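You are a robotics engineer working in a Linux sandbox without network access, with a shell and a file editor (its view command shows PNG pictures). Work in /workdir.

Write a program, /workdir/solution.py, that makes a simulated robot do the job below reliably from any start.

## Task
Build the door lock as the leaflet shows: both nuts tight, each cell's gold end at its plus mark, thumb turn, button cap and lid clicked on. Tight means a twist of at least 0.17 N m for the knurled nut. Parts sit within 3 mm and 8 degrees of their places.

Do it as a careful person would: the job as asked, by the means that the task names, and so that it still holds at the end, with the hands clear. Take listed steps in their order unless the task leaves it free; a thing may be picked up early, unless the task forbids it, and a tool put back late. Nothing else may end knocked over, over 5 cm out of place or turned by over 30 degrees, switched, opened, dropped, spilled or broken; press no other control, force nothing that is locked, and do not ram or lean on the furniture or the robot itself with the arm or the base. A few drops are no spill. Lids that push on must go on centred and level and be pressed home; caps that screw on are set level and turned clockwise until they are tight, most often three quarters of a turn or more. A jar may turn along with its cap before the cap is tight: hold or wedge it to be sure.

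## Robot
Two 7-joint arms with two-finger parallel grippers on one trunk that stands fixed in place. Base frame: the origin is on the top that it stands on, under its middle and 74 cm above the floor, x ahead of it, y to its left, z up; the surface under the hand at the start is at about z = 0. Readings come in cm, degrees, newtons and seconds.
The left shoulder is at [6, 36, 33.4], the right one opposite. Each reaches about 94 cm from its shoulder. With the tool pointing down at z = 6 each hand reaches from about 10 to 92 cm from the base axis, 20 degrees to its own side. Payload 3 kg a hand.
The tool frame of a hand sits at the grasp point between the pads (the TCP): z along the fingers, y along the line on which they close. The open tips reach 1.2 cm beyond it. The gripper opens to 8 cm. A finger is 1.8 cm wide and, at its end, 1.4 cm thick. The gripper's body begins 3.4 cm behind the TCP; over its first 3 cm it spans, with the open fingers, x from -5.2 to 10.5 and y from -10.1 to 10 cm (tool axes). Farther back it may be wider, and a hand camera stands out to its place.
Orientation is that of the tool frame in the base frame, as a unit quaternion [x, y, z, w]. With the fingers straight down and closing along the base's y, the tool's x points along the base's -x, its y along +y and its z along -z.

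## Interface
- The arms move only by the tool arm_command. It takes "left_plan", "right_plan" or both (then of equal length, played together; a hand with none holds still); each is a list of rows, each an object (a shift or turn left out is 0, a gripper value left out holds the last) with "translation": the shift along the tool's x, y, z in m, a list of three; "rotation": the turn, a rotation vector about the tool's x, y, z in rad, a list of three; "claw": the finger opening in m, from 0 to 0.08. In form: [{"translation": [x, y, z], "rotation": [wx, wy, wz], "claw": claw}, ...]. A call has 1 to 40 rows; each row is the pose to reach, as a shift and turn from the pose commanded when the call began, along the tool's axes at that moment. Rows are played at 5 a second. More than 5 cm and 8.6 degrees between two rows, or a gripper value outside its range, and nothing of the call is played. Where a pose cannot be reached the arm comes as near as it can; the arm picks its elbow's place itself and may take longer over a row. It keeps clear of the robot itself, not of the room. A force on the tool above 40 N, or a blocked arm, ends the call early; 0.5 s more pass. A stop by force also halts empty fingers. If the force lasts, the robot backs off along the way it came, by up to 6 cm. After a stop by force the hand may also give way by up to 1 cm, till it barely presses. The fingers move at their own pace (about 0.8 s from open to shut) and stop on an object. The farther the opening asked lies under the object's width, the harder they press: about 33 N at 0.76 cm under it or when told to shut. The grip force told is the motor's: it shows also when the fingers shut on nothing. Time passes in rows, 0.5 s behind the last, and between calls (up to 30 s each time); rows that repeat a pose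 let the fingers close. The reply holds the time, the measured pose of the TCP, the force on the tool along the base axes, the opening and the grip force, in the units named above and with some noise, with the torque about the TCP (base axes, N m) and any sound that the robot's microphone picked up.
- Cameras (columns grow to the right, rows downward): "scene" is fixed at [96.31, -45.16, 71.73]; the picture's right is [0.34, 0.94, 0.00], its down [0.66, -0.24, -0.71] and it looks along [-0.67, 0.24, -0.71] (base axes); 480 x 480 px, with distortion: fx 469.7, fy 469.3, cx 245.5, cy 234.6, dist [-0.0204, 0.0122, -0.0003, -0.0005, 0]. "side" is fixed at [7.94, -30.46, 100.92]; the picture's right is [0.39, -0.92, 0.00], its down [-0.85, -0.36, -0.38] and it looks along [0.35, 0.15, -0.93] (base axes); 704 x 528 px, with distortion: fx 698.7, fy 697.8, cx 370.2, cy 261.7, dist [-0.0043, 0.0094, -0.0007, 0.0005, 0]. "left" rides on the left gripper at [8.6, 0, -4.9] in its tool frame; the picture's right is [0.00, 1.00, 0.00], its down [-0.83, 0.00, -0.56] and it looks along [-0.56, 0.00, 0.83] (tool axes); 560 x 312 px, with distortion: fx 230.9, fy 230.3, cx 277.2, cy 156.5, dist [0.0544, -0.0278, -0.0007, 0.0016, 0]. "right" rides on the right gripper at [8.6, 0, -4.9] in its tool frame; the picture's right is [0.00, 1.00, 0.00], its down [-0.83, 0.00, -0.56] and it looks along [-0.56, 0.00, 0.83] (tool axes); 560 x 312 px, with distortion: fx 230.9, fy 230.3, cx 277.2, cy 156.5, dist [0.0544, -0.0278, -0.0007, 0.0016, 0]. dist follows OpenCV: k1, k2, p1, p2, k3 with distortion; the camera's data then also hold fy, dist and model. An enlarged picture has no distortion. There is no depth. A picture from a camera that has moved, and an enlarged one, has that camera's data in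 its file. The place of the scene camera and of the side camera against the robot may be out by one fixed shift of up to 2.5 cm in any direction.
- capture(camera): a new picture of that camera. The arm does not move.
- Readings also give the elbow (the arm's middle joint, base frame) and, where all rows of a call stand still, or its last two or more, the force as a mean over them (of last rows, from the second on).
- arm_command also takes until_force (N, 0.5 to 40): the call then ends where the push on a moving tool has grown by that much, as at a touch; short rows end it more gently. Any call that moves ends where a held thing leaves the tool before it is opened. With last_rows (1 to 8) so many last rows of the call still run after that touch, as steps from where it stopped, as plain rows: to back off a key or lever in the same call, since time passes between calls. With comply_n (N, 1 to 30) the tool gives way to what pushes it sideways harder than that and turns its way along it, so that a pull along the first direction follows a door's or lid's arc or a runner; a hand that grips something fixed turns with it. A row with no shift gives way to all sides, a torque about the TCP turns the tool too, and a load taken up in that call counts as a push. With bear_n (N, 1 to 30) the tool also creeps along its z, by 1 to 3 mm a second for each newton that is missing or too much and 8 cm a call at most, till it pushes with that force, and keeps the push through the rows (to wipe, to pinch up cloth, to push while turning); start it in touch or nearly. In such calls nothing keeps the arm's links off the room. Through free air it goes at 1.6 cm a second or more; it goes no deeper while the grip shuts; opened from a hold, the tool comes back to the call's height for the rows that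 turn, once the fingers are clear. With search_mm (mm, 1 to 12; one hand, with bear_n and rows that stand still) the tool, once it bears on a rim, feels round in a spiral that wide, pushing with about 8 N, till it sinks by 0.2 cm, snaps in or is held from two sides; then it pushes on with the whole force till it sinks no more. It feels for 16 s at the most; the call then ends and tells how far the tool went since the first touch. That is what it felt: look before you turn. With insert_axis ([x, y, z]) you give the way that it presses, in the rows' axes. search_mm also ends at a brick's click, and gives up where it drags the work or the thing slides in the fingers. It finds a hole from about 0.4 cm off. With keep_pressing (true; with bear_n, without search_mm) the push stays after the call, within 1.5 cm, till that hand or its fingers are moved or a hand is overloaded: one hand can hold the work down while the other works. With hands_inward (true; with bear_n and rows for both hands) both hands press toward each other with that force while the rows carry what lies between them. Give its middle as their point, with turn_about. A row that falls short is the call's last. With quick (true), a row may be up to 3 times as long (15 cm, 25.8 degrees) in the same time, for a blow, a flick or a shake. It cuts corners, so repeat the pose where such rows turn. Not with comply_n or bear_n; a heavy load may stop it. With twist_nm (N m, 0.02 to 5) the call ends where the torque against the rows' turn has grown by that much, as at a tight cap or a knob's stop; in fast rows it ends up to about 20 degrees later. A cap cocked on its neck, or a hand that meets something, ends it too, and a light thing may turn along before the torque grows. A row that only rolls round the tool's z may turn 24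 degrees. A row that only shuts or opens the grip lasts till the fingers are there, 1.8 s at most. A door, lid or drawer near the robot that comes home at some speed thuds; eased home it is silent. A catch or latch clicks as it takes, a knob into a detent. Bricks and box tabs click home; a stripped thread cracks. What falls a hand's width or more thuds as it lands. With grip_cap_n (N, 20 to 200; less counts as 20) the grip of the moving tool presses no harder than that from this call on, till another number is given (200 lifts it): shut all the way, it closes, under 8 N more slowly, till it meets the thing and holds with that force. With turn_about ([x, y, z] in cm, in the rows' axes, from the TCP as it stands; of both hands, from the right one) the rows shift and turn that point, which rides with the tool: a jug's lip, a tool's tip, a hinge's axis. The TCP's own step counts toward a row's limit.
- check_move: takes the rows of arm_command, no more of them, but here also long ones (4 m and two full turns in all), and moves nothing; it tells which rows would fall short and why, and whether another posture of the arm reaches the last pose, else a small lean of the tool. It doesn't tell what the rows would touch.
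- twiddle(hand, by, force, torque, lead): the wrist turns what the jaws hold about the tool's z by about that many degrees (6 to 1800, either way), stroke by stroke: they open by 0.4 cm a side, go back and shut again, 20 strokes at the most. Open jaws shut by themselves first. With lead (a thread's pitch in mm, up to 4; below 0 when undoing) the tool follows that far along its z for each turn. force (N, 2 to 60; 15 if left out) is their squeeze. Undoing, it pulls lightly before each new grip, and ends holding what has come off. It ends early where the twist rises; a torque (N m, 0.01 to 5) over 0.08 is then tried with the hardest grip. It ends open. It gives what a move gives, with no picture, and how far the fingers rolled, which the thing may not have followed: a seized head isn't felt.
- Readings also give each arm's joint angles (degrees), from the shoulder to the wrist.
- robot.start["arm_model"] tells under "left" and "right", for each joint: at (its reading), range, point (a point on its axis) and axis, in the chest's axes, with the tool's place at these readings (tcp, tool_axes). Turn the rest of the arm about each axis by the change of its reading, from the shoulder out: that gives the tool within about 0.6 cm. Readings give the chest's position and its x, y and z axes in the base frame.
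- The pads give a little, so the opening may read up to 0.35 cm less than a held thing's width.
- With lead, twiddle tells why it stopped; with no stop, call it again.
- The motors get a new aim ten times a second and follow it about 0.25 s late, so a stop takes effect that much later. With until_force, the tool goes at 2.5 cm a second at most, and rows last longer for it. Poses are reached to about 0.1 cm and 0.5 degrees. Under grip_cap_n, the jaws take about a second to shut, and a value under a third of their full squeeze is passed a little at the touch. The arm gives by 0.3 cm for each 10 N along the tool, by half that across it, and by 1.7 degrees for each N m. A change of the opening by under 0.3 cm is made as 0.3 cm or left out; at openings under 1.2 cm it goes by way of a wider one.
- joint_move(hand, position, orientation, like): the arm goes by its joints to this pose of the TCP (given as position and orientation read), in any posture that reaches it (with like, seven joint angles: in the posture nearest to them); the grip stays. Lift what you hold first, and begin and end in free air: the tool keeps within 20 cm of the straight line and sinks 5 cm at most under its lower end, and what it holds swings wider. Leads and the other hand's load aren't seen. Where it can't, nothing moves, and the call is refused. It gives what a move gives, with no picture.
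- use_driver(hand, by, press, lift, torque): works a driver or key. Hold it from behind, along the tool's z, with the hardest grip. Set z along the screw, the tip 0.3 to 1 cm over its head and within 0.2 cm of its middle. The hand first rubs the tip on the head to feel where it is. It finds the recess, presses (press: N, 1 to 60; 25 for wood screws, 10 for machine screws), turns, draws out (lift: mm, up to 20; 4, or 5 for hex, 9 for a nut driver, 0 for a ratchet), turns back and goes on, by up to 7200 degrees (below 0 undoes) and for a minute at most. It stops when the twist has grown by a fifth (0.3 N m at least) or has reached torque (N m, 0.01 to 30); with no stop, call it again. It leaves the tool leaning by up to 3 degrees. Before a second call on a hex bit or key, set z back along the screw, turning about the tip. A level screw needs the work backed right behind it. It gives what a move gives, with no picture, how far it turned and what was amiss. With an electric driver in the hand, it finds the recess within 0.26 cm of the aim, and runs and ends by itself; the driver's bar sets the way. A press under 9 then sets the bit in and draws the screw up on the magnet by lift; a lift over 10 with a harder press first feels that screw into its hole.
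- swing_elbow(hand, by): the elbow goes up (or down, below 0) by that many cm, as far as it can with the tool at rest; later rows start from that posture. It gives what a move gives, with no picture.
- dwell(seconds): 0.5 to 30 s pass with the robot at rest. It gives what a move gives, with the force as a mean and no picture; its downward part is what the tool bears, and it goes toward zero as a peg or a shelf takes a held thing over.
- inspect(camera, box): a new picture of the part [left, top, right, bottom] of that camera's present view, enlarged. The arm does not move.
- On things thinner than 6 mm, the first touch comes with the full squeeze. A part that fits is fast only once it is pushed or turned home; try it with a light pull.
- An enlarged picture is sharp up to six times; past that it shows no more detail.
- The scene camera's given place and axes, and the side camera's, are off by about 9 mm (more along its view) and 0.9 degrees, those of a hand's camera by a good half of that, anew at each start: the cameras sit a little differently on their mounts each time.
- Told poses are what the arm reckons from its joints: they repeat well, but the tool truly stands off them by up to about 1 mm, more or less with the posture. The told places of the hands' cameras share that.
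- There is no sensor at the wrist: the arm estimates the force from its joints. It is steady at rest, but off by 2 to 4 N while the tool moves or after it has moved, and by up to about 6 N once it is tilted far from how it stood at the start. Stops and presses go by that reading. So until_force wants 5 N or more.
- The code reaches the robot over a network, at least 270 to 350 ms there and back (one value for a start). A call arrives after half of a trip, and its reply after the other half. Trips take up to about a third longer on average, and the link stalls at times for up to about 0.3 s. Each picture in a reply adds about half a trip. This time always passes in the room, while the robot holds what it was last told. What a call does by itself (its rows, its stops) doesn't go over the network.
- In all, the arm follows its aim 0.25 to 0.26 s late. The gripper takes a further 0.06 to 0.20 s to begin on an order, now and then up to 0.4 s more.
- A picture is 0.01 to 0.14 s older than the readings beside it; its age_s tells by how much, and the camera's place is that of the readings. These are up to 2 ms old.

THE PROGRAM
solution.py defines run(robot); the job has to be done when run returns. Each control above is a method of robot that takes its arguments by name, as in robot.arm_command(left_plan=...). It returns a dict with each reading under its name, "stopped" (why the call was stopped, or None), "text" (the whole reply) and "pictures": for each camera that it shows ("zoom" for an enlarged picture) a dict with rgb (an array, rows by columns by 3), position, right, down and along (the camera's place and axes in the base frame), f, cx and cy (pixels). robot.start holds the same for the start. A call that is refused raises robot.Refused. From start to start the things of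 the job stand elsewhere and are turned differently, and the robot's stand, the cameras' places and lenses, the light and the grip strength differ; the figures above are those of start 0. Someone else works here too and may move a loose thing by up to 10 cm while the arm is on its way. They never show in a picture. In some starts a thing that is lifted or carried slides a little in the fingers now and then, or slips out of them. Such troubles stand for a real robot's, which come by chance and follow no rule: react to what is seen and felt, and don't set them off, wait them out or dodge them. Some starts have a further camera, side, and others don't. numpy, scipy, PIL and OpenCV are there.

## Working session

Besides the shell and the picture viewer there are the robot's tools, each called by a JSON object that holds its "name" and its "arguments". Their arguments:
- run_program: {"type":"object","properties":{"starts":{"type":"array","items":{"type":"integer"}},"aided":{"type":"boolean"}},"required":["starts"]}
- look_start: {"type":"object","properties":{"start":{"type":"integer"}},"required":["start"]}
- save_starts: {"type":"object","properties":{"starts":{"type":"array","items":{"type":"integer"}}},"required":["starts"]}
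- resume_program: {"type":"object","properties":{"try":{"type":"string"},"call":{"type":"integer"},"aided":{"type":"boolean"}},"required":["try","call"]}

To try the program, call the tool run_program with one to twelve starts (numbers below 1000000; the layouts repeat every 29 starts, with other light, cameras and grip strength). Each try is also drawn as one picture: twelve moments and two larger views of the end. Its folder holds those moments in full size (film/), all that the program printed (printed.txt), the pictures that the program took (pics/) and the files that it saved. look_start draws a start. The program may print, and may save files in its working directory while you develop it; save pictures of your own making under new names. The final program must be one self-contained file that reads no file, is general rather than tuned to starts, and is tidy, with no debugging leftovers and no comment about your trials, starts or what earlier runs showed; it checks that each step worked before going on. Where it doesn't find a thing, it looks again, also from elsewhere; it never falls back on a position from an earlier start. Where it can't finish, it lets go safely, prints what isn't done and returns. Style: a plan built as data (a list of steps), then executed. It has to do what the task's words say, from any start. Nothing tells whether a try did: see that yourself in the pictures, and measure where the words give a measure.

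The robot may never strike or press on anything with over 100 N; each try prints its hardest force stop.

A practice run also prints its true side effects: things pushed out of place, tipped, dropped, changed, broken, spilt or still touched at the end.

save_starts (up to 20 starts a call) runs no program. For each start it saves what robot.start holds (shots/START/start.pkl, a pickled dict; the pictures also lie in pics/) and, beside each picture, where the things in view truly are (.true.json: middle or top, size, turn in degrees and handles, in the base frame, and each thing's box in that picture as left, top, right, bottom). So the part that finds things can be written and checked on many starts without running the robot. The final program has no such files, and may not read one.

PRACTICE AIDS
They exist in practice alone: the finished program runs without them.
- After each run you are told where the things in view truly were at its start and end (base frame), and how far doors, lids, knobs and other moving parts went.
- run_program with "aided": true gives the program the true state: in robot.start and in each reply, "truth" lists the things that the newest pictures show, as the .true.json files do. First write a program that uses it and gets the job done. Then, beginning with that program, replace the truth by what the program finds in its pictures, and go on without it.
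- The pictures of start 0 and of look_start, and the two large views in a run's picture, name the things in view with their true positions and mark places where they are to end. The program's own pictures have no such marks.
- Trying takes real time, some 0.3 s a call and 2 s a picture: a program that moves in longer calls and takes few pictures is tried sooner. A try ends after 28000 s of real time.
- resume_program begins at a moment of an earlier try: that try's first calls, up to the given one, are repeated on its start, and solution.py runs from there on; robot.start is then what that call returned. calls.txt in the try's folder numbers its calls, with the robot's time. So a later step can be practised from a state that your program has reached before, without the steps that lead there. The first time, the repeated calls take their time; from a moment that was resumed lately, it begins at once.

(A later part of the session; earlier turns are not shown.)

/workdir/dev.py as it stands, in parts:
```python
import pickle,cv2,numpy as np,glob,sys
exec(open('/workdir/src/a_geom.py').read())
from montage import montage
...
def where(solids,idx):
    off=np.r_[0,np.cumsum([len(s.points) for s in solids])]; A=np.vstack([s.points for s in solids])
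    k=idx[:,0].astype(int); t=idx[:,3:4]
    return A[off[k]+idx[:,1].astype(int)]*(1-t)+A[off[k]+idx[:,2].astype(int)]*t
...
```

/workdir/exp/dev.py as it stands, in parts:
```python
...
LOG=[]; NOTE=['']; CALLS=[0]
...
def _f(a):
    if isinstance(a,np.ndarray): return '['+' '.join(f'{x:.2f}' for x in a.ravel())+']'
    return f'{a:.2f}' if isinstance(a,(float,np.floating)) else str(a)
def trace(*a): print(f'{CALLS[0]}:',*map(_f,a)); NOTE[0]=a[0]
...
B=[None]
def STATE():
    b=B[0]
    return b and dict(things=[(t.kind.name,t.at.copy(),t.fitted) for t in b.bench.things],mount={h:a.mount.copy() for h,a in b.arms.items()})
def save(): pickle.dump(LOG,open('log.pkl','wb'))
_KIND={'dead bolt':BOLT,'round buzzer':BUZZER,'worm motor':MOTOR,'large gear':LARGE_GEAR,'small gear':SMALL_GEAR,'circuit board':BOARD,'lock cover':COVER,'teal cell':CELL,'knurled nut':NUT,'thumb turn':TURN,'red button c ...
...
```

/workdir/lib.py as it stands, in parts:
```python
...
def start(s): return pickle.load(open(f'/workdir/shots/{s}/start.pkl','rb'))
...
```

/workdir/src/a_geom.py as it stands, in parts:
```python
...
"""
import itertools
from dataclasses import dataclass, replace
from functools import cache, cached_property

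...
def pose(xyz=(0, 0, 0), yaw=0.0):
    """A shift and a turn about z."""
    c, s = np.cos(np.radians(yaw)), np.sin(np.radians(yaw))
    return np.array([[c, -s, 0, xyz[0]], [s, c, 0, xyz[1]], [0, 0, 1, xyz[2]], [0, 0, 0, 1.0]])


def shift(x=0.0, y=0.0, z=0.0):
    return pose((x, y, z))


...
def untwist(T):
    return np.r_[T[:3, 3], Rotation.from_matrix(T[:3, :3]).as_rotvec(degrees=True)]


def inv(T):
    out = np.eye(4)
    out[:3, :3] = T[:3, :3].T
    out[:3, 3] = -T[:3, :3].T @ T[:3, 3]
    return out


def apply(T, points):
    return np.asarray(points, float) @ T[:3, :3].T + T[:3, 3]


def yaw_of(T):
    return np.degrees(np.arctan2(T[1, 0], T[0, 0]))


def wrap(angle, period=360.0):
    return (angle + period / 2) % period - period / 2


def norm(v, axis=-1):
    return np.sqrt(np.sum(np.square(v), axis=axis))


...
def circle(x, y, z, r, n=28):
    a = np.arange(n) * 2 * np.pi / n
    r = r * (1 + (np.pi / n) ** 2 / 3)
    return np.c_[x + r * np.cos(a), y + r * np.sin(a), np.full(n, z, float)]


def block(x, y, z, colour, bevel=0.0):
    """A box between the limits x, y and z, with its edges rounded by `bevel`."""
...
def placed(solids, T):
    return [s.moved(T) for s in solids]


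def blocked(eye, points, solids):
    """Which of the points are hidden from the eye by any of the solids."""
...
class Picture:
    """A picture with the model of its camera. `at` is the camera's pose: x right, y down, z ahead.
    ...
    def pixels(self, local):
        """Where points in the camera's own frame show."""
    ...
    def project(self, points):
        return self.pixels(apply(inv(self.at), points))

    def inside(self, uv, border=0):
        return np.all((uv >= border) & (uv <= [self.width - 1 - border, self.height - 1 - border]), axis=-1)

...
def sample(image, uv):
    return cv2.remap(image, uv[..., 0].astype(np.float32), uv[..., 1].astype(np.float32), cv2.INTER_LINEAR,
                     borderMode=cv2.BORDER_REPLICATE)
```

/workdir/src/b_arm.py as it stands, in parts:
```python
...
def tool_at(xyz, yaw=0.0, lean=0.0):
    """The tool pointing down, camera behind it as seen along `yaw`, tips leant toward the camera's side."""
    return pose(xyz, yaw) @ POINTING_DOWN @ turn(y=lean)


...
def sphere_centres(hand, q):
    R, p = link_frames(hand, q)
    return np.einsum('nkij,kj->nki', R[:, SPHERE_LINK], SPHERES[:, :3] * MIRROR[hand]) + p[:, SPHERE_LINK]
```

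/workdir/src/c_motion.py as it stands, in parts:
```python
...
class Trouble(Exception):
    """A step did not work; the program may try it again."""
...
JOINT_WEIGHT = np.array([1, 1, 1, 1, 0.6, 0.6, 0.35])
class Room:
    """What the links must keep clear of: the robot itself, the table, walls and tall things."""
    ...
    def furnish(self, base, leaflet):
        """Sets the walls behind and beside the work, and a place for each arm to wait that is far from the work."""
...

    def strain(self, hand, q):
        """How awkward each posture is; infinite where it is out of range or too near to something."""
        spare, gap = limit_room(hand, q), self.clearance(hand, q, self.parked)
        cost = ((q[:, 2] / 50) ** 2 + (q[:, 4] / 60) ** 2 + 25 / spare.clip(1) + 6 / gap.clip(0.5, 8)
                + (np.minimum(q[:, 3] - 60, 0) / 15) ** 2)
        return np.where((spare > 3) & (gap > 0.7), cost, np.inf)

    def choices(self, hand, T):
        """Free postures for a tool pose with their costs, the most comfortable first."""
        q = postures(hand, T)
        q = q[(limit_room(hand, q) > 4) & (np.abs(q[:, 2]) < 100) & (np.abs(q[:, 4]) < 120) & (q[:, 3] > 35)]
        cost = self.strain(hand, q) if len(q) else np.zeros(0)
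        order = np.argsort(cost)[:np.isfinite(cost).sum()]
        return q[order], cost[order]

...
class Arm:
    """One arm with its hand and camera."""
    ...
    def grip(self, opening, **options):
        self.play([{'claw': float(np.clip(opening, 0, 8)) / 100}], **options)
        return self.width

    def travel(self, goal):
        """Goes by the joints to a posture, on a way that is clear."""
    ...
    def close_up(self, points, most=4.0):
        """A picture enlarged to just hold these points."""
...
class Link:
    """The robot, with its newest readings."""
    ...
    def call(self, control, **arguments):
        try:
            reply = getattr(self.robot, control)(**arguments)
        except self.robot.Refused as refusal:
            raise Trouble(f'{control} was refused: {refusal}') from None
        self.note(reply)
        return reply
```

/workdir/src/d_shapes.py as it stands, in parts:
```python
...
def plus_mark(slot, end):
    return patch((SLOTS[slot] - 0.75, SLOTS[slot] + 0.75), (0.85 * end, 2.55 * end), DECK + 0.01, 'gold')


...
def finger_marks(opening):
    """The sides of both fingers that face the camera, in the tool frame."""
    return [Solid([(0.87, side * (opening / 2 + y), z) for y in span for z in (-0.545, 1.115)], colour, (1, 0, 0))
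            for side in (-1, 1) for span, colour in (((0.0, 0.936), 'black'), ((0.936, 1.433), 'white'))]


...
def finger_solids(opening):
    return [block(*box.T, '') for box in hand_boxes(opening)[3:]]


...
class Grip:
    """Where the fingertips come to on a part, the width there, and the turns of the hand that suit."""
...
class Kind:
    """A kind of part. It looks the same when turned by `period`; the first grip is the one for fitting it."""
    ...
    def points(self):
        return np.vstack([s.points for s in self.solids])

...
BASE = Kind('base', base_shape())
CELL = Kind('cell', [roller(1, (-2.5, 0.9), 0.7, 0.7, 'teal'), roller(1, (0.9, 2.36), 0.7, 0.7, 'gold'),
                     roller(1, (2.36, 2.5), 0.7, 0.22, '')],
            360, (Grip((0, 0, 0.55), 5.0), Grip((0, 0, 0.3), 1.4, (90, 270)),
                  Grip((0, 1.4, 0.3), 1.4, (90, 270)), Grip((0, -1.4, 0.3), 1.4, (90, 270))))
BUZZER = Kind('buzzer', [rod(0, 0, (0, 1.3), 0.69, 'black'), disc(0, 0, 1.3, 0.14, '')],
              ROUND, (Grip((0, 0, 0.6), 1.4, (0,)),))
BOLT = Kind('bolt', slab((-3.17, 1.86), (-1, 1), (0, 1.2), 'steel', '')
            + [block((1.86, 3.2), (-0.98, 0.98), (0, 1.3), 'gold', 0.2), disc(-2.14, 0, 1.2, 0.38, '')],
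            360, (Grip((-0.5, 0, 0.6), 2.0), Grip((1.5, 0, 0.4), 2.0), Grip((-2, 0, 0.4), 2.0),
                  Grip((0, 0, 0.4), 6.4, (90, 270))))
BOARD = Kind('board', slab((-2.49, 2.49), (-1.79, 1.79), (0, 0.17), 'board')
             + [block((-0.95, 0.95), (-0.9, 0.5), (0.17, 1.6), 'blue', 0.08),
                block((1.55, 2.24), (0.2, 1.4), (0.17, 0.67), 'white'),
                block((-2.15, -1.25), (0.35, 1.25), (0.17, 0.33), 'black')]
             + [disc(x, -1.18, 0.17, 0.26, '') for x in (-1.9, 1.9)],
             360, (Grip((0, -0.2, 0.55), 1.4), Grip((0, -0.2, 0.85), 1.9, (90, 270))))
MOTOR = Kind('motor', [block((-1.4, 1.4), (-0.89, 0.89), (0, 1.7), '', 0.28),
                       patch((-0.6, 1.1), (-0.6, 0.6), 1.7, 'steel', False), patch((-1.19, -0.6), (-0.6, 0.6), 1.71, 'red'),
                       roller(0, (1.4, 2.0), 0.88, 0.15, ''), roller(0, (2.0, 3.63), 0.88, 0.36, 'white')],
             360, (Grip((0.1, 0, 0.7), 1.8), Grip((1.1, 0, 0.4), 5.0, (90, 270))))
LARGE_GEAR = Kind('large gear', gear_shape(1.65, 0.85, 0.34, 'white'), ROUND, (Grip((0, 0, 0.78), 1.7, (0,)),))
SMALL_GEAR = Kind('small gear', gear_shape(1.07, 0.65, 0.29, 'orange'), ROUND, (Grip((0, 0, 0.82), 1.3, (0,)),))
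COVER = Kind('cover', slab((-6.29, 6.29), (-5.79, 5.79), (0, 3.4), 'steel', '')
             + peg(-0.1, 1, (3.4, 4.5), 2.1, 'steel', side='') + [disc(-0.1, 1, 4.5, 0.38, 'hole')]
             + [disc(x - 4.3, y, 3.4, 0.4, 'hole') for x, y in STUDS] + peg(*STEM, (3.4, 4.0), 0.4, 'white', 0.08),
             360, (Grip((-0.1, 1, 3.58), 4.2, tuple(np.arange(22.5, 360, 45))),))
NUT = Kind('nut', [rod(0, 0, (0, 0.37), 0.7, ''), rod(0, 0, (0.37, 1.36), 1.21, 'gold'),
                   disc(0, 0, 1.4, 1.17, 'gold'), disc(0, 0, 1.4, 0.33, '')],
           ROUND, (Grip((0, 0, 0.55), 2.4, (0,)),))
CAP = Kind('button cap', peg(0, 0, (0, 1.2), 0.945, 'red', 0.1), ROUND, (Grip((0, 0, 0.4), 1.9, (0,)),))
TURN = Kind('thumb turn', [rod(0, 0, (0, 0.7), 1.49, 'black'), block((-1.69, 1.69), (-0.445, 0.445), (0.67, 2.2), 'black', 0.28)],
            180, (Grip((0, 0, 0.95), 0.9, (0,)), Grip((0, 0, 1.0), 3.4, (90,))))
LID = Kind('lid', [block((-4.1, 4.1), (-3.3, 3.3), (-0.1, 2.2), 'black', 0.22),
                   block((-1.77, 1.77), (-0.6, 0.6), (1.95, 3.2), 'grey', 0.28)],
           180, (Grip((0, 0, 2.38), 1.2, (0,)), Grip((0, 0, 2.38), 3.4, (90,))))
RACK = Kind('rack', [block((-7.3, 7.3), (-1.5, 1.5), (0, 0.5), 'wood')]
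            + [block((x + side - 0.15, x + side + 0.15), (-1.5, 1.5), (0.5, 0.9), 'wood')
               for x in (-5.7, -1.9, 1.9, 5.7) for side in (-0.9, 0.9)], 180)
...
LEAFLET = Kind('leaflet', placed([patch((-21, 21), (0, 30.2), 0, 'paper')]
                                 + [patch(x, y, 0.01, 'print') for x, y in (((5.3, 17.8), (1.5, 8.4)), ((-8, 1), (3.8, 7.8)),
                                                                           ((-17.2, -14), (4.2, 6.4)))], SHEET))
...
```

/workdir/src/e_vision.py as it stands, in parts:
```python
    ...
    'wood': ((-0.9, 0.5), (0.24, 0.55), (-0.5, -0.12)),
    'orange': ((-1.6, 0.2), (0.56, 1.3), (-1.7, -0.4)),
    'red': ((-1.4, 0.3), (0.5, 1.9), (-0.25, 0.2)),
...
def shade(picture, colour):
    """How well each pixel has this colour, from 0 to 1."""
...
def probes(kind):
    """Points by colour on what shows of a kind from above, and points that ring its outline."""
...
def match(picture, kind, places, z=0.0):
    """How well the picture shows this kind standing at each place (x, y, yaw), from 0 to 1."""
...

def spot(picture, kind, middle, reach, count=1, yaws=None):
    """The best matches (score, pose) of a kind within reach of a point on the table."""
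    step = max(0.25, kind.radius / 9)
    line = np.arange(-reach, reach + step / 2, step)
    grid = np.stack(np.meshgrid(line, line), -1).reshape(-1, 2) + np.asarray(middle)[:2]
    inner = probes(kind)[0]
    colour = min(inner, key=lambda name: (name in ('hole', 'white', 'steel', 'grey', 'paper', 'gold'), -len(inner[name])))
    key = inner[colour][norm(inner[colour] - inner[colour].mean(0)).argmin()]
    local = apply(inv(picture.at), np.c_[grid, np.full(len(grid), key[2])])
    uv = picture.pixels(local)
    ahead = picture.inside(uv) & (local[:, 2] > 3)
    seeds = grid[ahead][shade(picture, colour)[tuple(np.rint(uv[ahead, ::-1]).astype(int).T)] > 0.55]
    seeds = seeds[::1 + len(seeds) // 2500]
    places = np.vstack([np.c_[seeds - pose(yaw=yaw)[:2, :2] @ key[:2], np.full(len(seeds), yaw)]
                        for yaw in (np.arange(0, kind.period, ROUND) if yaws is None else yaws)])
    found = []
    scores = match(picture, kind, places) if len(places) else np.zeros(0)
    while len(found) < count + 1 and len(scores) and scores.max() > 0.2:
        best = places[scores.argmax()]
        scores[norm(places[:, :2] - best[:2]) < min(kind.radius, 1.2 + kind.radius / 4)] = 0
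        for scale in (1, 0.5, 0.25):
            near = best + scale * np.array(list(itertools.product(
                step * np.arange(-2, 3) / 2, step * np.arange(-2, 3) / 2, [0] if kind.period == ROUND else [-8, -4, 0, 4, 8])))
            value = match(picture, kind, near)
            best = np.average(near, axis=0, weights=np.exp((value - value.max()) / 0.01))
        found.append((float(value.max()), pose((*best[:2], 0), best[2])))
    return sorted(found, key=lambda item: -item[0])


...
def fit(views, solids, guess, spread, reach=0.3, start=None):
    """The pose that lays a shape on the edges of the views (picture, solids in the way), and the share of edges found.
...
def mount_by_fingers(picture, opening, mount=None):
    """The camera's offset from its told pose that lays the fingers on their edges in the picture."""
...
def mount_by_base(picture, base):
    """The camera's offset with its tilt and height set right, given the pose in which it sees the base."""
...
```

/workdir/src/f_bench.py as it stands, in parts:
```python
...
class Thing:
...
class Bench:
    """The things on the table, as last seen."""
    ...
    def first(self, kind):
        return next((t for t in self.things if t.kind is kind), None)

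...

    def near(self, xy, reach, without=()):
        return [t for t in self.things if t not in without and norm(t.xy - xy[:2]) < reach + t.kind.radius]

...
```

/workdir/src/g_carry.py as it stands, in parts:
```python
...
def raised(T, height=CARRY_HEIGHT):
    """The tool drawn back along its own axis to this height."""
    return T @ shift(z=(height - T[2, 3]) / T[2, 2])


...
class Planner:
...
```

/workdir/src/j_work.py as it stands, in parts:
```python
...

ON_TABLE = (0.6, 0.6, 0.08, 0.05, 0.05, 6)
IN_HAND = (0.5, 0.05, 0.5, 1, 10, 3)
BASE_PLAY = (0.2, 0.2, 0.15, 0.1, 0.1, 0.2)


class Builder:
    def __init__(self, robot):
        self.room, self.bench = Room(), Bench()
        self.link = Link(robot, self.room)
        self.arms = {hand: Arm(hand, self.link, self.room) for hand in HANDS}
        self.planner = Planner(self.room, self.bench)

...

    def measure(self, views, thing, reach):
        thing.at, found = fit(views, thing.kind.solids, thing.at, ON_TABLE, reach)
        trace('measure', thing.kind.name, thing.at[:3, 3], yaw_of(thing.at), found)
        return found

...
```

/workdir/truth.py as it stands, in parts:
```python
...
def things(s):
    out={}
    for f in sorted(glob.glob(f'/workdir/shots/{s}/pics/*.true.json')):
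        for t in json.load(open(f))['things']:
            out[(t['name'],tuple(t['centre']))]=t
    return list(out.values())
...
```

View /workdir/view/a.png

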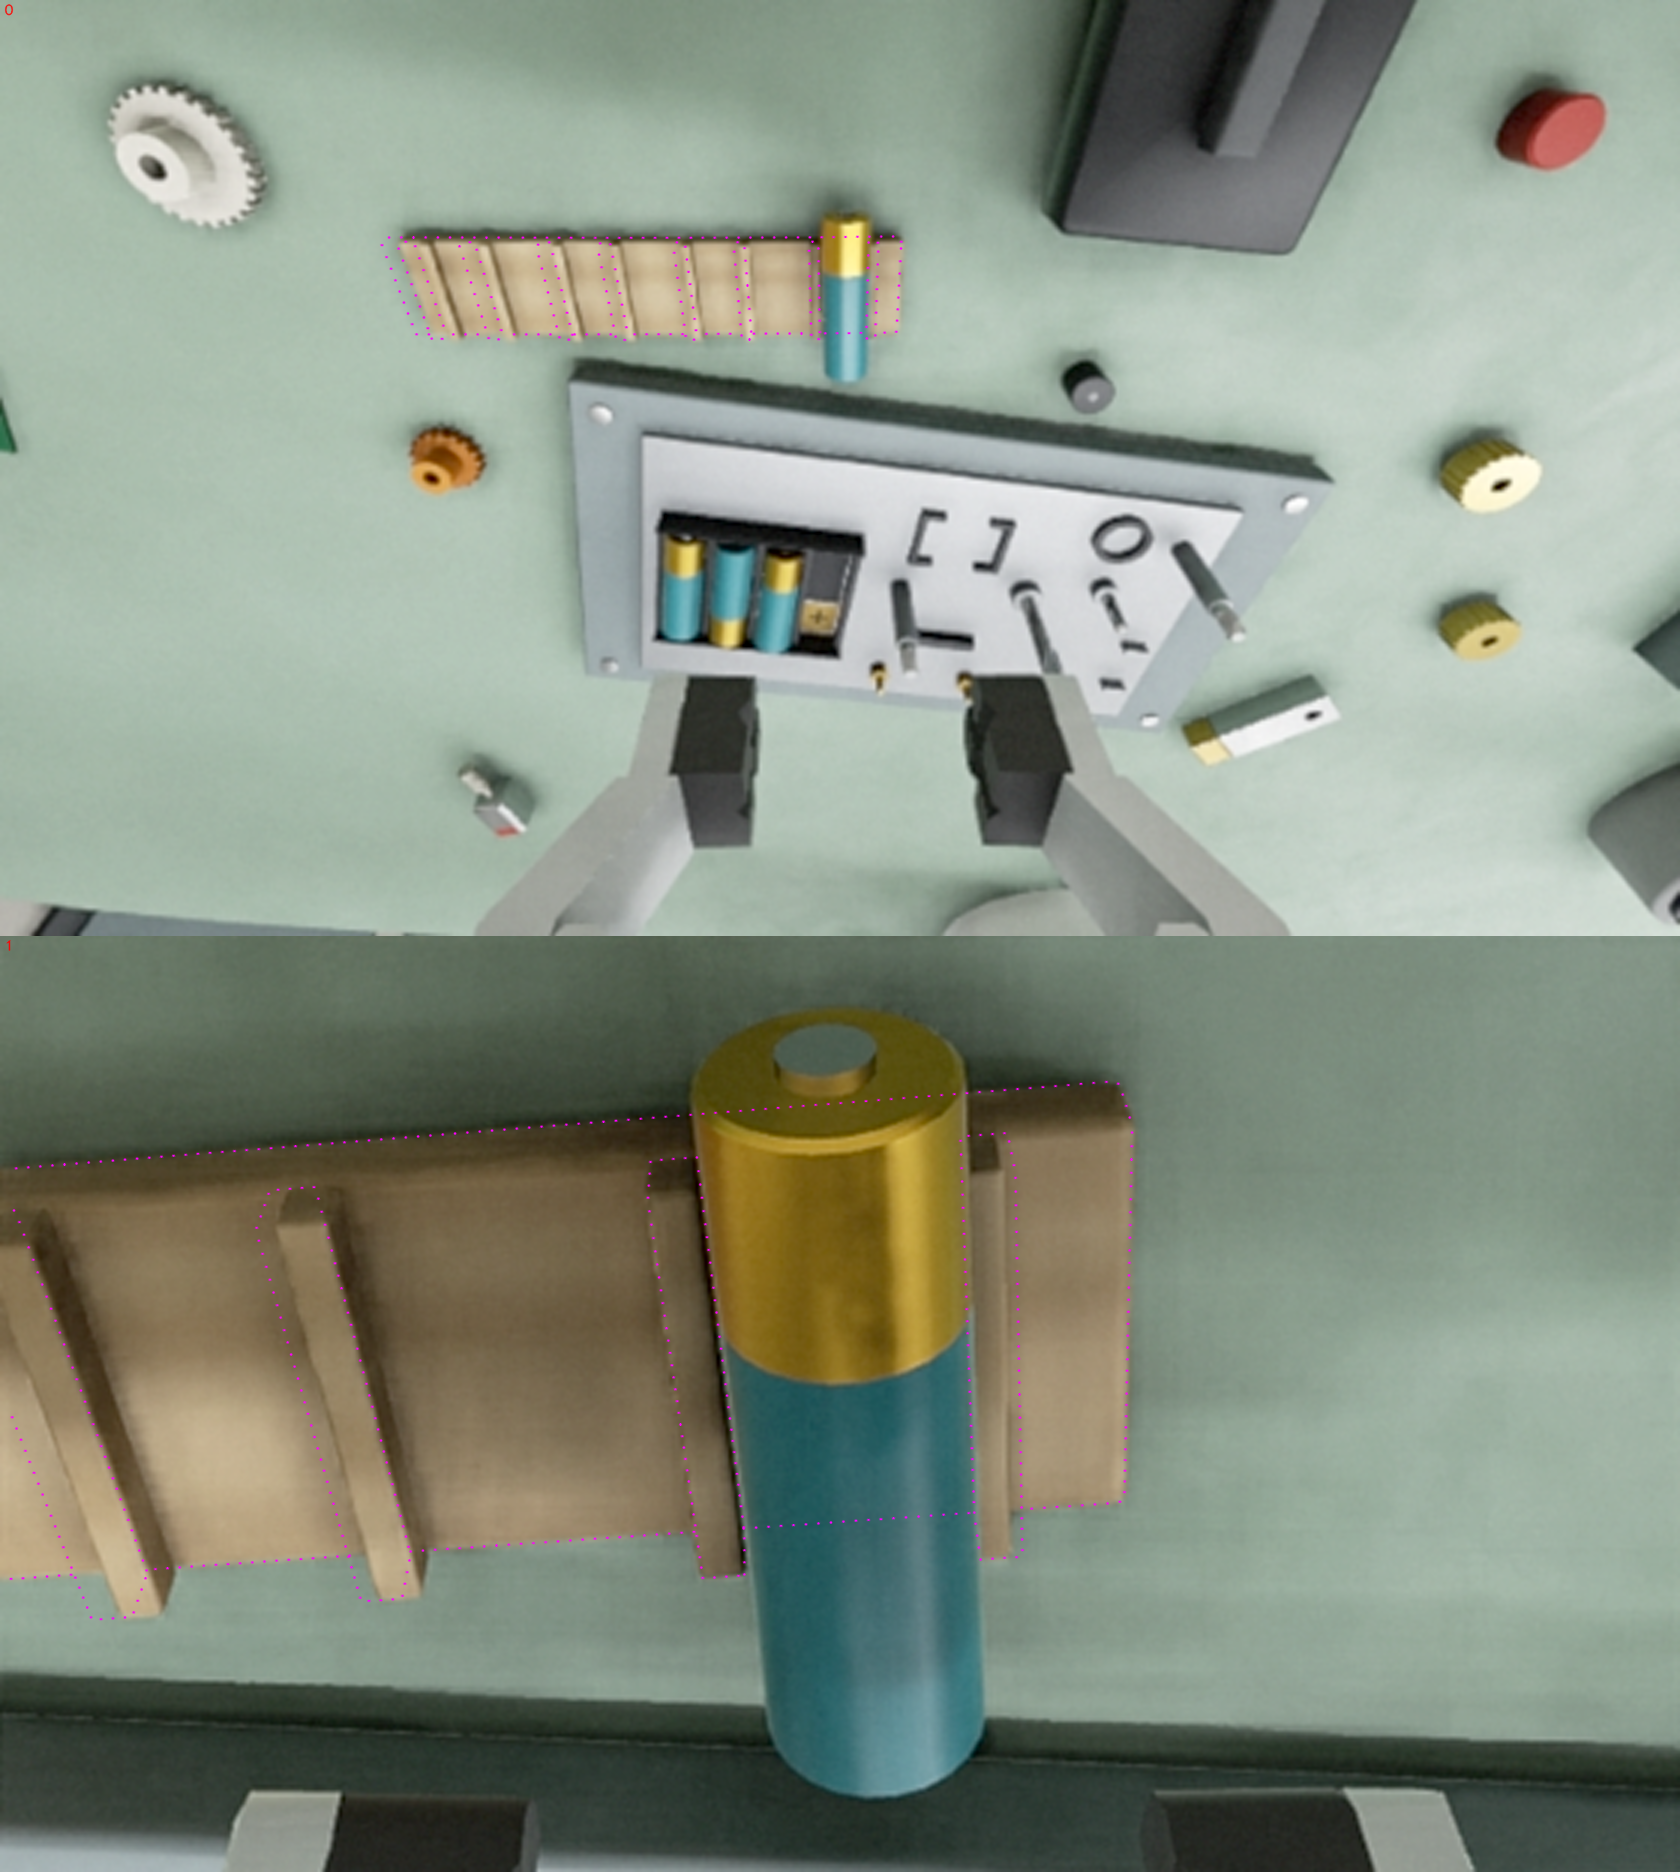

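```bash
cd /workdir && python - <<'E'
p='src/d_shapes.py'; s=open(p).read()
a=s.index("RACK = Kind"); b=s.index("SHEET =")
s=s[:a]+"""RACK = Kind('rack', [block((-7.4, 7.4), (-1.49, 1.49), (0, 0.5), 'wood', 0.05)]
            + [block((x + side - 0.125, x + side + 0.125), (-1.49, 1.49), (0.5, 0.9), 'wood')
               for x in (-5.7, -1.9, 1.9, 5.7) for side in (-0.87, 0.87)], 180)
"""+s[b:]
s=s.replace("Grip((0, 0, 0.3), 1.4, (90, 270)),\n","Grip((0, 0, 0.3), 1.4, (90, 270)), Grip((0, 0, 0.5), 1.4, (90, 270)),\n")
s+="""PARTS = {CELL: 4, BUZZER: 1, BOLT: 1, BOARD: 1, MOTOR: 1, LARGE_GEAR: 1, SMALL_GEAR: 1, COVER: 1, NUT: 2, CAP: 1, TURN: 1, LID: 1}
"""
open(p,'w').write(s)

p='src/c_motion.py'; s=open(p).read()
s=s.replace('''    def strain(self, hand, q):''','''    def hides(self, eye, points, hand=None):
        """Which points the robot hides from an eye, not counting the hand that carries the eye."""
        balls = np.vstack([STAND_SPHERES] + [np.c_[sphere_centres(h, self.posture[h][None])[0], SPHERES[:, 3]]
                                             [(SPHERE_LINK < 6) | (h != hand)] for h in HANDS])
        rays, centres = points - eye, balls[:, :3] - eye
        share = (rays @ centres.T / norm(rays)[:, None] ** 2).clip(0, 1)
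        return (norm(share[..., None] * rays[:, None] - centres) < balls[:, 3]).any(1)

    def strain(self, hand, q):''')
open(p,'w').write(s)

p='src/f_bench.py'; s=open(p).read()
s=s.replace('''    def near(self''','''    def lacks(self, kind):
        return PARTS.get(kind, 1) - sum(t.kind is kind for t in self.things)

    def near(self''')
open(p,'w').write(s)
E
cat > src/h_look.py <<'E'


# ---------------------------------------------------------------- looking round

ON_TABLE = (0.6, 0.6, 0.04, 0.05, 0.05, 6)
ON_RACK = (0.6, 0.6, 0.3, 5, 0.05, 6)


class Station:
    """The robot at its table: moves the hands about and keeps track of what lies where."""

    def __init__(self, robot):
        self.room, self.bench = Room(), Bench()
        self.link = Link(robot, self.room)
        self.arms = {hand: Arm(hand, self.link, self.room) for hand in HANDS}

    @property
    def base(self):
        return self.bench.first(BASE)

    # -- moving

    def rise(self, arm):
        if arm.at[2, 3] < CARRY_HEIGHT - 1:
            arm.line(raised(arm.aim))

    def waits(self, hand):
        return np.abs(JOINT_WEIGHT * (self.room.posture[hand] - self.room.parked[hand])).max() < 12

    def park(self, arm):
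        if not self.waits(arm.name):
            self.rise(arm)
            arm.travel(self.room.parked[arm.name])

    def go(self, arm, posture):
        self.park(self.arms[OTHER[arm.name]])
        self.rise(arm)
        arm.travel(posture)

    def go_look(self, point, distances, hands=HANDS, yaws=range(0, 360, 45)):
        """Brings a hand's camera over a point, and gives that arm."""
        options = []
        for hand, distance, lean, yaw in itertools.product(hands, distances, (30, 15, 0), yaws):
            tool = tool_at((0, 0, 0), yaw + yaw_of(self.base.at), lean)
            tool = shift(*(point - apply(tool @ MOUNT, [0, 0, distance]))) @ tool
            q, cost = self.room.choices(hand, tool)
            if len(q):
                options.append((cost[0] + (yaw % 180 > 0) + (30 - lean) / 8 + 3 * self.waits(hand), hand, q[0]))
        if not options:
            raise Trouble('no hand can look there')
        _, hand, q = min(options, key=lambda option: option[0])
        self.go(self.arms[hand], q)
        return self.arms[hand]

    # -- seeing

    def view(self, arm, picture, thing):
        """A picture with the solids that may hide parts of a thing in it."""
        return picture, [*self.bench.solids(thing.xy, thing.kind.radius + 10, [thing]),
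                         *placed(finger_solids(arm.width), picture.tool)]

    def in_sight(self, arm, picture, points, without=()):
        """Which points show well in a hand's picture."""
        eye = picture.at[:3, 3]
        local = apply(inv(picture.at), points)
        clear = picture.inside(picture.pixels(local), 3) & (norm(local[:, :2]) < 1.4 * local[:, 2])
        clear &= norm((points - eye)[:, :2]) < 1.3 * (eye - points)[:, 2]
        solids = [*self.bench.solids(eye, 99, without), *self.room.tall, *placed(finger_solids(arm.width), picture.tool)]
        clear[clear] = ~blocked(eye, points[clear], solids) & ~self.room.hides(eye, points[clear], arm.name)
        return clear

    def shows(self, arm, picture, thing):
        """The share of a thing's top that would show in the picture."""
        top = apply(thing.at, np.vstack(list(probes(thing.kind)[0].values())) + [0, 0, 0.05])
        return self.in_sight(arm, picture, top, [thing]).mean()

    def examine(self, arm, thing):
        """Takes a close look at where a thing is thought to be and sets its pose right; tells whether it is there."""
        kind = thing.kind
        picture = arm.close_up(apply(thing.at, np.vstack([circle(0, 0, z, kind.radius + 1) for z in (0, kind.height)])))
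        view, tries = self.view(arm, picture, thing), []
        raised_cell = kind is CELL and self.bench.first(RACK) in self.bench.near(thing.xy, 1)
        for z, play in [(0, ON_TABLE)] + [(0.5, ON_RACK)] * raised_cell:
            for _, at in [(0, pose((*thing.xy, z), yaw_of(thing.at)))] + spot(picture, kind, thing.xy, 1.5, z=z)[:1]:
                at, edges = fit([view], kind.solids, at, play, 0.3 + kind.radius / 20)
                colours = match(picture, kind, np.array([[*at[:2, 3], yaw_of(at)]]), at[2, 3])[0]
                tries.append((edges * colours, edges, colours, at))
        score, edges, colours, at = max(tries, key=lambda item: item[0])
        good = edges > 0.45 and colours > 0.45 and score > 0.3
        trace('examine', kind.name, at[:3, 3], yaw_of(at), edges, colours, good, truly(self.link, kind, at))
        if good:
            thing.at = at
        return good

    def notice(self, arm):
        """Forgets the things that have left their places in the hand's view, and adds those that are lacking."""
        picture = arm.picture()
        for thing in [t for t in self.bench.things if t.kind in PARTS and not t.fitted]:
            near = np.array([*thing.xy, yaw_of(thing.at)]) + 0.25 * np.array(list(itertools.product((-1, 0, 1), (-1, 0, 1), [0])))
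            if (self.shows(arm, picture, thing) > 0.9 and match(picture, thing.kind, near, thing.at[2, 3]).max() < 0.4
                    and not self.examine(arm, thing)):
                self.bench.things.remove(thing)
        eye = picture.at[:3, 3]
        hits = [(score + (kind is RACK), Thing(kind, at)) for kind in (RACK, *PARTS) if self.bench.lacks(kind)
                for score, at in spot(picture, kind, eye, 1.3 * eye[2], PARTS.get(kind, 1) + 1,
                                      usable=lambda points: self.in_sight(arm, picture, points)) if score > 0.33]
        for score, thing in sorted(hits, key=lambda hit: -hit[0]):
            if self.bench.lacks(thing.kind) and self.bench.has_room(thing) and self.shows(arm, picture, thing) > 0.7:
                trace('  hit', thing.kind.name, score)
                if self.examine(arm, thing) and self.bench.has_room(thing):
                    self.bench.things.append(thing)
        return picture

    def search(self, kinds, around, reach):
        """Looks over the table round a point, and then again from other heights, till nothing of these kinds is lacking."""
        line = np.arange(-reach, reach + 1, 3.0)
        grid = np.array(list(itertools.product(line, line, [0.7]))) + [*around[:2], 0]
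        local = apply(inv(self.base.at), grid)
        grid = grid[(norm((grid - around)[:, :2]) < reach) & (np.abs(local[:, 1] - 2) < 32)]
        grid = grid[~blocked(np.array([*around[:2], 999]), grid, self.base.solids + self.room.tall)]
        for distances in ((30, 35), (23, 40)):
            unseen = grid
            while len(unseen) > len(grid) / 40:
                if not any(self.bench.lacks(kind) for kind in kinds):
                    return True
                worth = (cdist(unseen, unseen) < 20) @ np.exp(-norm(unseen - around) / reach * 2)
                target = unseen[worth.argmax()]
                unseen = unseen[norm(unseen - target) > 8]
                with suppress(Trouble):
                    arm = self.go_look(target, distances)
                    trace('station', arm.name, apply(inv(self.base.at), target), self.link.readings['t'])
                    unseen = unseen[~self.in_sight(arm, self.notice(arm), unseen)]
        return not any(self.bench.lacks(kind) for kind in kinds)

    # -- getting to know the place

    def find_base(self):
        """Finds the base and the leaflet roughly, drawing the hands back if they are in the way."""
        pictures = [Picture(data) for data in self.link.robot.start['pictures'].values()]
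        for swing in (0, 25, 50, None):
            hits = [(*hit, picture) for picture in pictures for hit in spot(picture, BASE, (35, 0), 55)[:1]]
            score, base, _ = max(hits, key=lambda hit: hit[0], default=(0, None, None))
            trace('base', [round(h[0], 2) for h in hits])
            if score > 0.6:
                break
            if swing is None:
                raise Trouble('the base is not to be found')
            for arm in self.arms.values():
                toward = (arm.at[:3, 3] - SHOULDER[arm.name])
                way = np.degrees(np.arctan2(toward[1], toward[0])) + swing * np.sign(SHOULDER[arm.name][1]) / 2
                q, _ = self.room.choices(arm.name, tool_at(SHOULDER[arm.name] * [1, 1, 0] + apply(pose(yaw=way), [32, 0, 45]), way))
                if len(q):
                    arm.travel(q[0])
            pictures = [Picture(self.link.call('capture', camera=name)['pictures'][name])
                        for name in self.link.robot.start['pictures']]
        sheets = [(rank * score, inv(at) @ sheet) for rank, at, picture in hits if rank > 0.4 and norm((at - base)[:2, 3]) < 8
                  for score, sheet in spot(picture, LEAFLET, apply(at, [0, 30, 0]), 22, yaws=yaw_of(at) + np.arange(-20, 21, 10))[:1]]
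        trace('leaflet', [(round(s, 2), untwist(T)[[0, 1, 5]].round(1).tolist()) for s, T in sheets])
        self.bench.things.append(Thing(BASE, base, True))
        self.room.furnish(base, base @ shift(2.3, 24))

    def calibrate(self, arm):
        """Finds how the camera sits on the hand, from the fingers and the level base, and where the base is."""
        self.go_look(self.base.at[:3, 3], (23, 27), [arm.name])
        arm.grip(7)
        whole = arm.picture()
        arm.mount, _ = mount_by_fingers(whole, arm.width)
        whole.at = whole.tool @ MOUNT @ arm.mount
        score, base = max(spot(whole, BASE, self.base.xy, 7, yaws=yaw_of(self.base.at) + np.array([-5, 0, 5])),
                          key=lambda hit: hit[0], default=(0, None))
        if score < 0.4:
            raise Trouble('the base is not in view')
        base, _ = fit([(whole, [])], BASE.solids, base, (1, 1, 0.3, 1, 1, 3), 0.8)
        pictures = [arm.close_up(apply(base, [(x * side, y, 2) for x in (0, 11) for y in (-6, 6)])) for side in (-1, 1)]
        marks = arm.close_up(apply(arm.at, np.vstack([m.points for m in finger_marks(arm.width)])))
        for _ in range(3):
            arm.mount, fingers = mount_by_fingers(marks, arm.width, arm.mount)
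            for picture in (whole, *pictures):
                picture.at = picture.tool @ MOUNT @ arm.mount
            base, found = fit([(p, placed(finger_solids(arm.width), p.tool)) for p in (whole, *pictures)], BASE.solids, base, (1, 1, 1, 2, 2, 3))
            z = base[2, 3]
            arm.mount = mount_by_base(whole, base)
            base = whole.tool @ MOUNT @ arm.mount @ inv(whole.at) @ base
        trace('calibrated', arm.name, untwist(arm.mount), base[:3, 3], yaw_of(base), z, score, fingers, found)
        self.base.at = pose((*base[:2, 3], 0), yaw_of(base))
        pictures[0].at = pictures[0].tool @ MOUNT @ arm.mount
        gold = [[sample(shade(pictures[0], 'gold'), pictures[0].project(apply(base, plus_mark(slot, end).points * 0.5 + plus_mark(slot, end).points.mean(0) * 0.5))[None]).mean() for end in (1, -1)] for slot in range(4)]
        trace('plus', np.array(gold))
        self.notice(arm)
E
python - <<'E'
p='/workdir/src/e_vision.py'; s=open(p).read()
s=s.replace('''def spot(picture, kind, middle, reach, count=1, yaws=None):
    """The best matches (score, pose) of a kind within reach of a point on the table."""''','''def spot(picture, kind, middle, reach, count=1, yaws=None, z=0.0, usable=None):
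    """The best matches (score, pose) of a kind that stands at height z within reach of a point."""''')
s=s.replace("np.full(len(grid), key[2])])","np.full(len(grid), z + key[2])])")
s=s.replace("    seeds = seeds[::1 + len(seeds) // 2500]\n","    if usable:\n        seeds = seeds[usable(np.c_[seeds, np.full(len(seeds), z + key[2])])]\n    seeds = seeds[::1 + len(seeds) // 2500]\n")
s=s.replace("scores = match(picture, kind, places) if","scores = match(picture, kind, places, z) if").replace("value = match(picture, kind, near)","value = match(picture, kind, near, z)").replace("pose((*best[:2], 0), best[2])","pose((*best[:2], z), best[2])")
s=s.replace("'orange': ((-1.6, 0.2), (0.56, 1.3), (-1.7, -0.4))","'orange': ((-1.9, 0.5), (0.5, 1.5), (-2.2, -0.35))")
open(p,'w').write(s)
p='/workdir/src/a_geom.py'; s=open(p).read()
s=s.replace("import itertools\n","import itertools\nfrom contextlib import suppress\n"); open(p,'w').write(s)
p='/workdir/src/f_bench.py'; s=open(p).read()
s=s.replace('''    def near(self''','''    def has_room(self, thing):
        """Whether a thing could lie there without being inside another; a cell may lie on the rack."""
        top = apply(thing.at, np.vstack(list(probes(thing.kind)[0].values()))) * [1, 1, 0]
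        others = [t for t in self.near(thing.xy, thing.kind.radius, [thing]) if {t.kind, thing.kind} != {CELL, RACK}]
        return not others or blocked(np.array([*thing.xy, 999]), top, [s for t in others for s in t.solids]).mean() < 0.2

    def near(self''')
open(p,'w').write(s)
p='/workdir/src/j_work.py'; s=open(p).read()
a=s.index('ON_TABLE ='); b=s.index('    def measure')
s=s[:a]+'''IN_HAND = (0.5, 0.05, 0.5, 1, 10, 3)
BASE_PLAY = (0.2, 0.2, 0.15, 0.1, 0.1, 0.2)


class Builder(Station):
    def __init__(self, robot):
        super().__init__(robot)
        self.planner = Planner(self.room, self.bench)

'''+s[b:]
open(p,'w').write(s)
E
cat >> exp/dev.py <<'E'
def true_now(link,kind):
    out=[]
    for t in link.readings.get('truth',[]):
        if _KIND.get(t['name']) is kind:
            T=pose(t['centre'],t['yaw'])@shift(z=-t['size'][2]/2); out.append((T@shift(-1.12) if kind is MOTOR else T,t.get('tilt',0)))
    return out
def truly(link,kind,at):
    c=true_now(link,kind)
    if not c: return ''
    T,tilt=min(c,key=lambda T:norm((T[0]-at)[:3,3])); d=(at-T)[:3,3]
    return f"{'TRUE' if norm(d)<1.2 else 'FALSE'} {_f(d)} {wrap(yaw_of(at)-yaw_of(T),kind.period):.0f} tilt {tilt}"
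E
cat > exp/t5.py <<'E'

def run(robot):
    b=B[0]=Builder(robot); c0=_time.process_time()
    for c,p in robot.start['pictures'].items(): LOG.append(dict(call=-1-len(LOG),cam=c,box=None,pic=dict(p,rgb=cv2.imencode('.png',p['rgb'])[1]),read={a:v for a,v in robot.start.items() if a not in('pictures','arm_model')},state=STATE()))
    try:
        b.find_base()
        for h in sorted(HANDS,key=lambda h:norm(b.arms[h].at[:2,3]-b.base.xy)): b.calibrate(b.arms[h])
        ok=b.search([*PARTS,RACK],b.base.at[:3,3],52)
        trace('DONE',ok,[k.name for k in(*PARTS,RACK) if b.bench.lacks(k)],b.link.readings['t'],'cpu',_time.process_time()-c0)
    except Exception: traceback.print_exc(file=__import__('sys').stdout)
    save()
E
python build.py exp/dev.py exp/t5.py && python -c "import solution"
```

```text
['/workdir/src/a_geom.py', '/workdir/src/b_arm.py', '/workdir/src/c_motion.py', '/workdir/src/d_shapes.py', '/workdir/src/e_vision.py', '/workdir/src/f_bench.py', '/workdir/src/g_carry.py', '/workdir/src/h_look.py', '/workdir/src/i_steps.py', '/workdir/src/j_work.py', 'exp/dev.py', 'exp/t5.py']
```

{"name": "run_program", "arguments": {"starts": [21,0], "aided": true}}

```text
start 21: the program ran to its end; ended at 10 s after 8 calls; force stops 0; side effects: none; picture: runs/013_start21/film.png
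truly, at the start (base frame, cm): dead bolt middle [40.7, -46.2, 0.7], turned 145.0 degrees; round buzzer middle [44.8, -15.3, 0.7], turned 19.0 degrees; worm motor middle [9.5, -13.0, 0.9], turned 154.0 degrees; large gear middle [18.6, -7.0, 0.8], turned 86.0 degrees; small gear middle [17.8, 17.8, 0.8], turned -172.0 degrees; circuit board middle [24.2, 12.5, 0.8], turned 30.0 degrees; lock cover middle [77.4, -20.3, 2.3], turned -147.0 degrees; teal cell middle [18.1, 4.7, 0.7], turned 13.0 degrees; teal cell middle [24.1, 0.6, 0.7], turned -136.0 degrees; teal cell middle [42.3, -1.4, 0.7], turned -41.0 degrees; teal cell middle [34.9, -7.1, 0.7], turned -134.0 degrees; knurled nut middle [38.4, -36.9, 0.7], turned -157.0 degrees; knurled nut middle [44.2, -34.5, 0.7], turned -25.0 degrees; thumb turn middle [53.4, -22.3, 1.1], turned 63.0 degrees; red button cap middle [42.9, -29.2, 0.6], turned -138.0 degrees; battery lid middle [48.7, -6.0, 1.6], turned 126.0 degrees
truly, at the end (base frame, cm): dead bolt middle [40.7, -46.2, 0.7], turned 145.0 degrees; round buzzer middle [44.8, -15.3, 0.7], turned 19.0 degrees; worm motor middle [9.5, -13.0, 0.9], turned 154.0 degrees; large gear middle [18.6, -7.0, 0.8], turned 86.0 degrees; small gear middle [17.8, 17.8, 0.8], turned -172.0 degrees; circuit board middle [24.2, 12.5, 0.8], turned 30.0 degrees; lock cover middle [77.4, -20.3, 2.3], turned -147.0 degrees; teal cell middle [18.1, 4.7, 0.7], turned 13.0 degrees; teal cell middle [24.1, 0.6, 0.7], turned -136.0 degrees; teal cell middle [42.3, -1.4, 0.7], turned -41.0 degrees; teal cell middle [34.9, -7.1, 0.7], turned -134.0 degrees; knurled nut middle [38.4, -36.9, 0.7], turned -157.0 degrees; knurled nut middle [44.2, -34.5, 0.7], turned -25.0 degrees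; thumb turn middle [53.4, -22.3, 1.1], turned 63.0 degrees; red button cap middle [42.9, -29.2, 0.6], turned -138.0 degrees; battery lid middle [48.7, -6.0, 1.6], turned 126.0 degrees
0: base [0.49, 0.47, 0.42, 0.53]
6: base [0.51, 0.45, 0.77, 0.53]
6: leaflet [(0.22, [1.5, -5.6, 18.6]), (0.53, [1.5, 25.8, 1.8]), (0.39, [1.4, 27.0, -2.2])]
Traceback (most recent call last):
  File "solution.py", line 1601, in run
    for h in sorted(HANDS,key=lambda h:norm(b.arms[h].at[:2,3]-b.base.xy)): b.calibrate(b.arms[h])
                                                                            ~~~~~~~~~~~^^^^^^^^^^^
  File "solution.py", line 1338, in calibrate
    self.go_look(self.base.at[:3, 3], (23, 27), [arm.name])
    ~~~~~~~~~~~~^^^^^^^^^^^^^^^^^^^^^^^^^^^^^^^^^^^^^^^^^^^
  File "solution.py", line 1226, in go_look
    self.go(self.arms[hand], q)
    ~~~~~~~^^^^^^^^^^^^^^^^^^^^
  File "solution.py", line 1210, in go
    self.park(self.arms[OTHER[arm.name]])
    ~~~~~~~~~^^^^^^^^^^^^^^^^^^^^^^^^^^^^
  File "solution.py", line 1207, in park
    arm.travel(self.room.parked[arm.name])
    ~~~~~~~~~~^^^^^^^^^^^^^^^^^^^^^^^^^^^^
  File "solution.py", line 534, in travel
    reply = self.link.call('joint_move', hand=self.name, position=T[:3, 3].tolist(),
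  File "solution.py", line 1566, in _logged
    CALLS[0]+=1; r=_call(self,control,**k)
                   ~~~~~^^^^^^^^^^^^^^^^^^
  File "solution.py", line 579, in call
    raise Trouble(f'{control} was refused: {refusal}') from None
<run_path>.Trouble: joint_move was refused: it found no way there; nothing moved

start 0: the program ran to its end; ended at 115 s after 88 calls; force stops 0; side effects: none; picture: runs/013_start0/film.png
truly, at the start (base frame, cm): dead bolt middle [28.7, -31.3, 0.7], turned -139.0 degrees; round buzzer middle [45.9, -28.9, 0.7], turned -72.0 degrees; worm motor middle [10.7, 4.1, 0.9], turned -37.0 degrees; large gear middle [14.5, -2.9, 0.8], turned -180.0 degrees; small gear middle [14.2, 10.2, 0.8], turned 46.0 degrees; circuit board middle [12.3, -10.2, 0.8], turned -30.0 degrees; lock cover middle [49.5, -51.3, 2.3], turned -156.0 degrees; teal cell middle [32.4, 13.5, 0.7], turned -160.0 degrees; teal cell middle [38.0, 8.2, 0.7], turned -147.0 degrees; teal cell middle [45.6, 0.3, 0.7], turned 60.0 degrees; teal cell middle [36.4, -1.3, 1.2], turned -53.0 degrees; knurled nut middle [51.1, -37.2, 0.7], turned 109.0 degrees; knurled nut middle [65.9, -31.8, 0.7], turned 31.0 degrees; thumb turn middle [49.8, -24.8, 1.1], turned 134.0 degrees; red button cap middle [52.4, -29.4, 0.6], turned 50.0 degrees; battery lid middle [43.4, -10.4, 1.6], turned -41.0 degrees
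truly, at the end (base frame, cm): dead bolt middle [28.7, -31.3, 0.7], turned -139.0 degrees; round buzzer middle [45.9, -28.9, 0.7], turned -72.0 degrees; worm motor middle [10.7, 4.1, 0.9], turned -37.0 degrees; large gear middle [14.5, -2.9, 0.8], turned -180.0 degrees; small gear middle [14.2, 10.2, 0.8], turned 46.0 degrees; circuit board middle [12.3, -10.2, 0.8], turned -30.0 degrees; lock cover middle [49.5, -51.3, 2.3], turned -156.0 degrees; teal cell middle [32.4, 13.5, 0.7], turned -160.0 degrees; teal cell middle [38.0, 8.2, 0.7], turned -147.0 degrees; teal cell middle [45.6, 0.3, 0.7], turned 60.0 degrees; teal cell middle [36.4, -1.3, 1.2], turned -53.0 degrees; knurled nut middle [51.1, -37.2, 0.7], turned 109.0 degrees; knurled nut middle [65.9, -31.8, 0.7], turned 31.0 degrees; thumb turn middle [49.8, -24.8, 1.1], turned 134.0 degrees; red button cap middle [52.4, -29.4, 0.6], turned 50.0 degrees; battery lid middle [43.4, -10.4, 1.6], turned -41.0 degrees
rd [12.41 -10.25 0.02] -30.20 0.78 0.96 True TRUE [0.11 -0.05 0.02] -0 tilt 0
43:   hit small gear 0.90
44: examine small gear [14.26 10.20 0.00] -0.07 0.83 1.00 True TRUE [0.06 -0.00 0.00] -1 tilt 0
44:   hit buzzer 0.73
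45: examine buzzer [3.73 -25.66 -0.00] 0.06 0.08 0.28 False FALSE [-42.17 3.24 -0.05] -3 tilt 0
45:   hit buzzer 0.73
46: examine buzzer [2.44 -25.91 -0.00] 0.02 0.10 0.26 False FALSE [-43.46 2.99 -0.05] -3 tilt 0
46:   hit buzzer 0.72
47: examine buzzer [4.42 -25.52 -0.00] -0.04 0.12 0.32 False FALSE [-41.48 3.38 -0.05] -3 tilt 0
47:   hit thumb turn 0.56
48: examine thumb turn [4.46 -25.40 -0.00] 11.04 0.18 0.29 False FALSE [-45.34 -0.60 -0.00] 57 tilt 0
48:   hit cover 0.50
49: examine cover [42.26 8.18 0.00] -96.12 0.14 0.53 False FALSE [-7.24 59.48 -0.05] 60 tilt 0
51: station right [19.09 0.69 0.70] 60.90
52:   hit thumb turn 1.00
53: examine thumb turn [49.87 -24.75 0.01] 134.59 0.95 0.91 True TRUE [0.07 0.05 0.01] 1 tilt 0
53:   hit button cap 1.00
54: examine button cap [52.50 -29.42 0.01] 0.09 0.74 1.00 True TRUE [0.10 -0.02 0.01] -5 tilt 0
54:   hit nut 0.98
55: examine nut [51.13 -37.20 0.01] -3.76 0.93 1.00 True TRUE [0.03 0.00 0.01] 7 tilt 0
55:   hit buzzer 0.98
56: examine buzzer [52.54 -44.03 0.00] -0.45 0.25 0.98 False FALSE [6.64 -15.13 -0.05] -3 tilt 0
56:   hit buzzer 0.97
57: examine buzzer [49.31 -45.63 0.00] 0.06 0.20 0.96 False FALSE [3.41 -16.73 -0.05] -3 tilt 0
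57:   hit buzzer 0.97
58: examine buzzer [49.66 -44.94 -0.00] -0.00 0.02 1.00 False FALSE [3.76 -16.04 -0.05] -3 tilt 0
62: station right [-38.19 -1.37 0.70] 72.50
64: examine board [12.33 -10.15 -0.00] -30.26 0.76 0.35 False TRUE [0.03 0.05 -0.00] -0 tilt 0
64:   hit buzzer 0.91
65: examine buzzer [-1.03 5.80 -0.00] 0.08 0.09 0.41 False FALSE [-46.93 34.70 -0.05] -3 tilt 0
65:   hit buzzer 0.86
66: examine buzzer [1.57 5.69 -0.00] -0.05 0.12 0.70 False FALSE [-44.33 34.59 -0.05] -3 tilt 0
72: station right [40.31 0.67 0.70] 89.70
73:   hit nut 1.00
74: examine nut [65.89 -31.76 0.01] -0.50 0.80 1.00 True TRUE [-0.01 0.04 0.01] -1 tilt 0
74:   hit cover 0.98
75: examine cover [49.52 -51.26 -0.04] -155.97 0.77 0.93 True TRUE [0.02 0.04 -0.09] 0 tilt 0
75:   hit buzzer 0.87
76: examine buzzer [45.95 -28.91 -0.00] -0.55 1.00 0.77 True TRUE [0.05 -0.01 -0.05] -4 tilt 0
86: station left [-29.72 -18.35 0.70] 113.40
87:   hit board 0.89
88: examine board [12.24 -10.14 0.02] -30.32 0.92 0.91 True TRUE [-0.06 0.06 0.02] -0 tilt 0
88: DONE True [] 113.40 cpu 12.28
```

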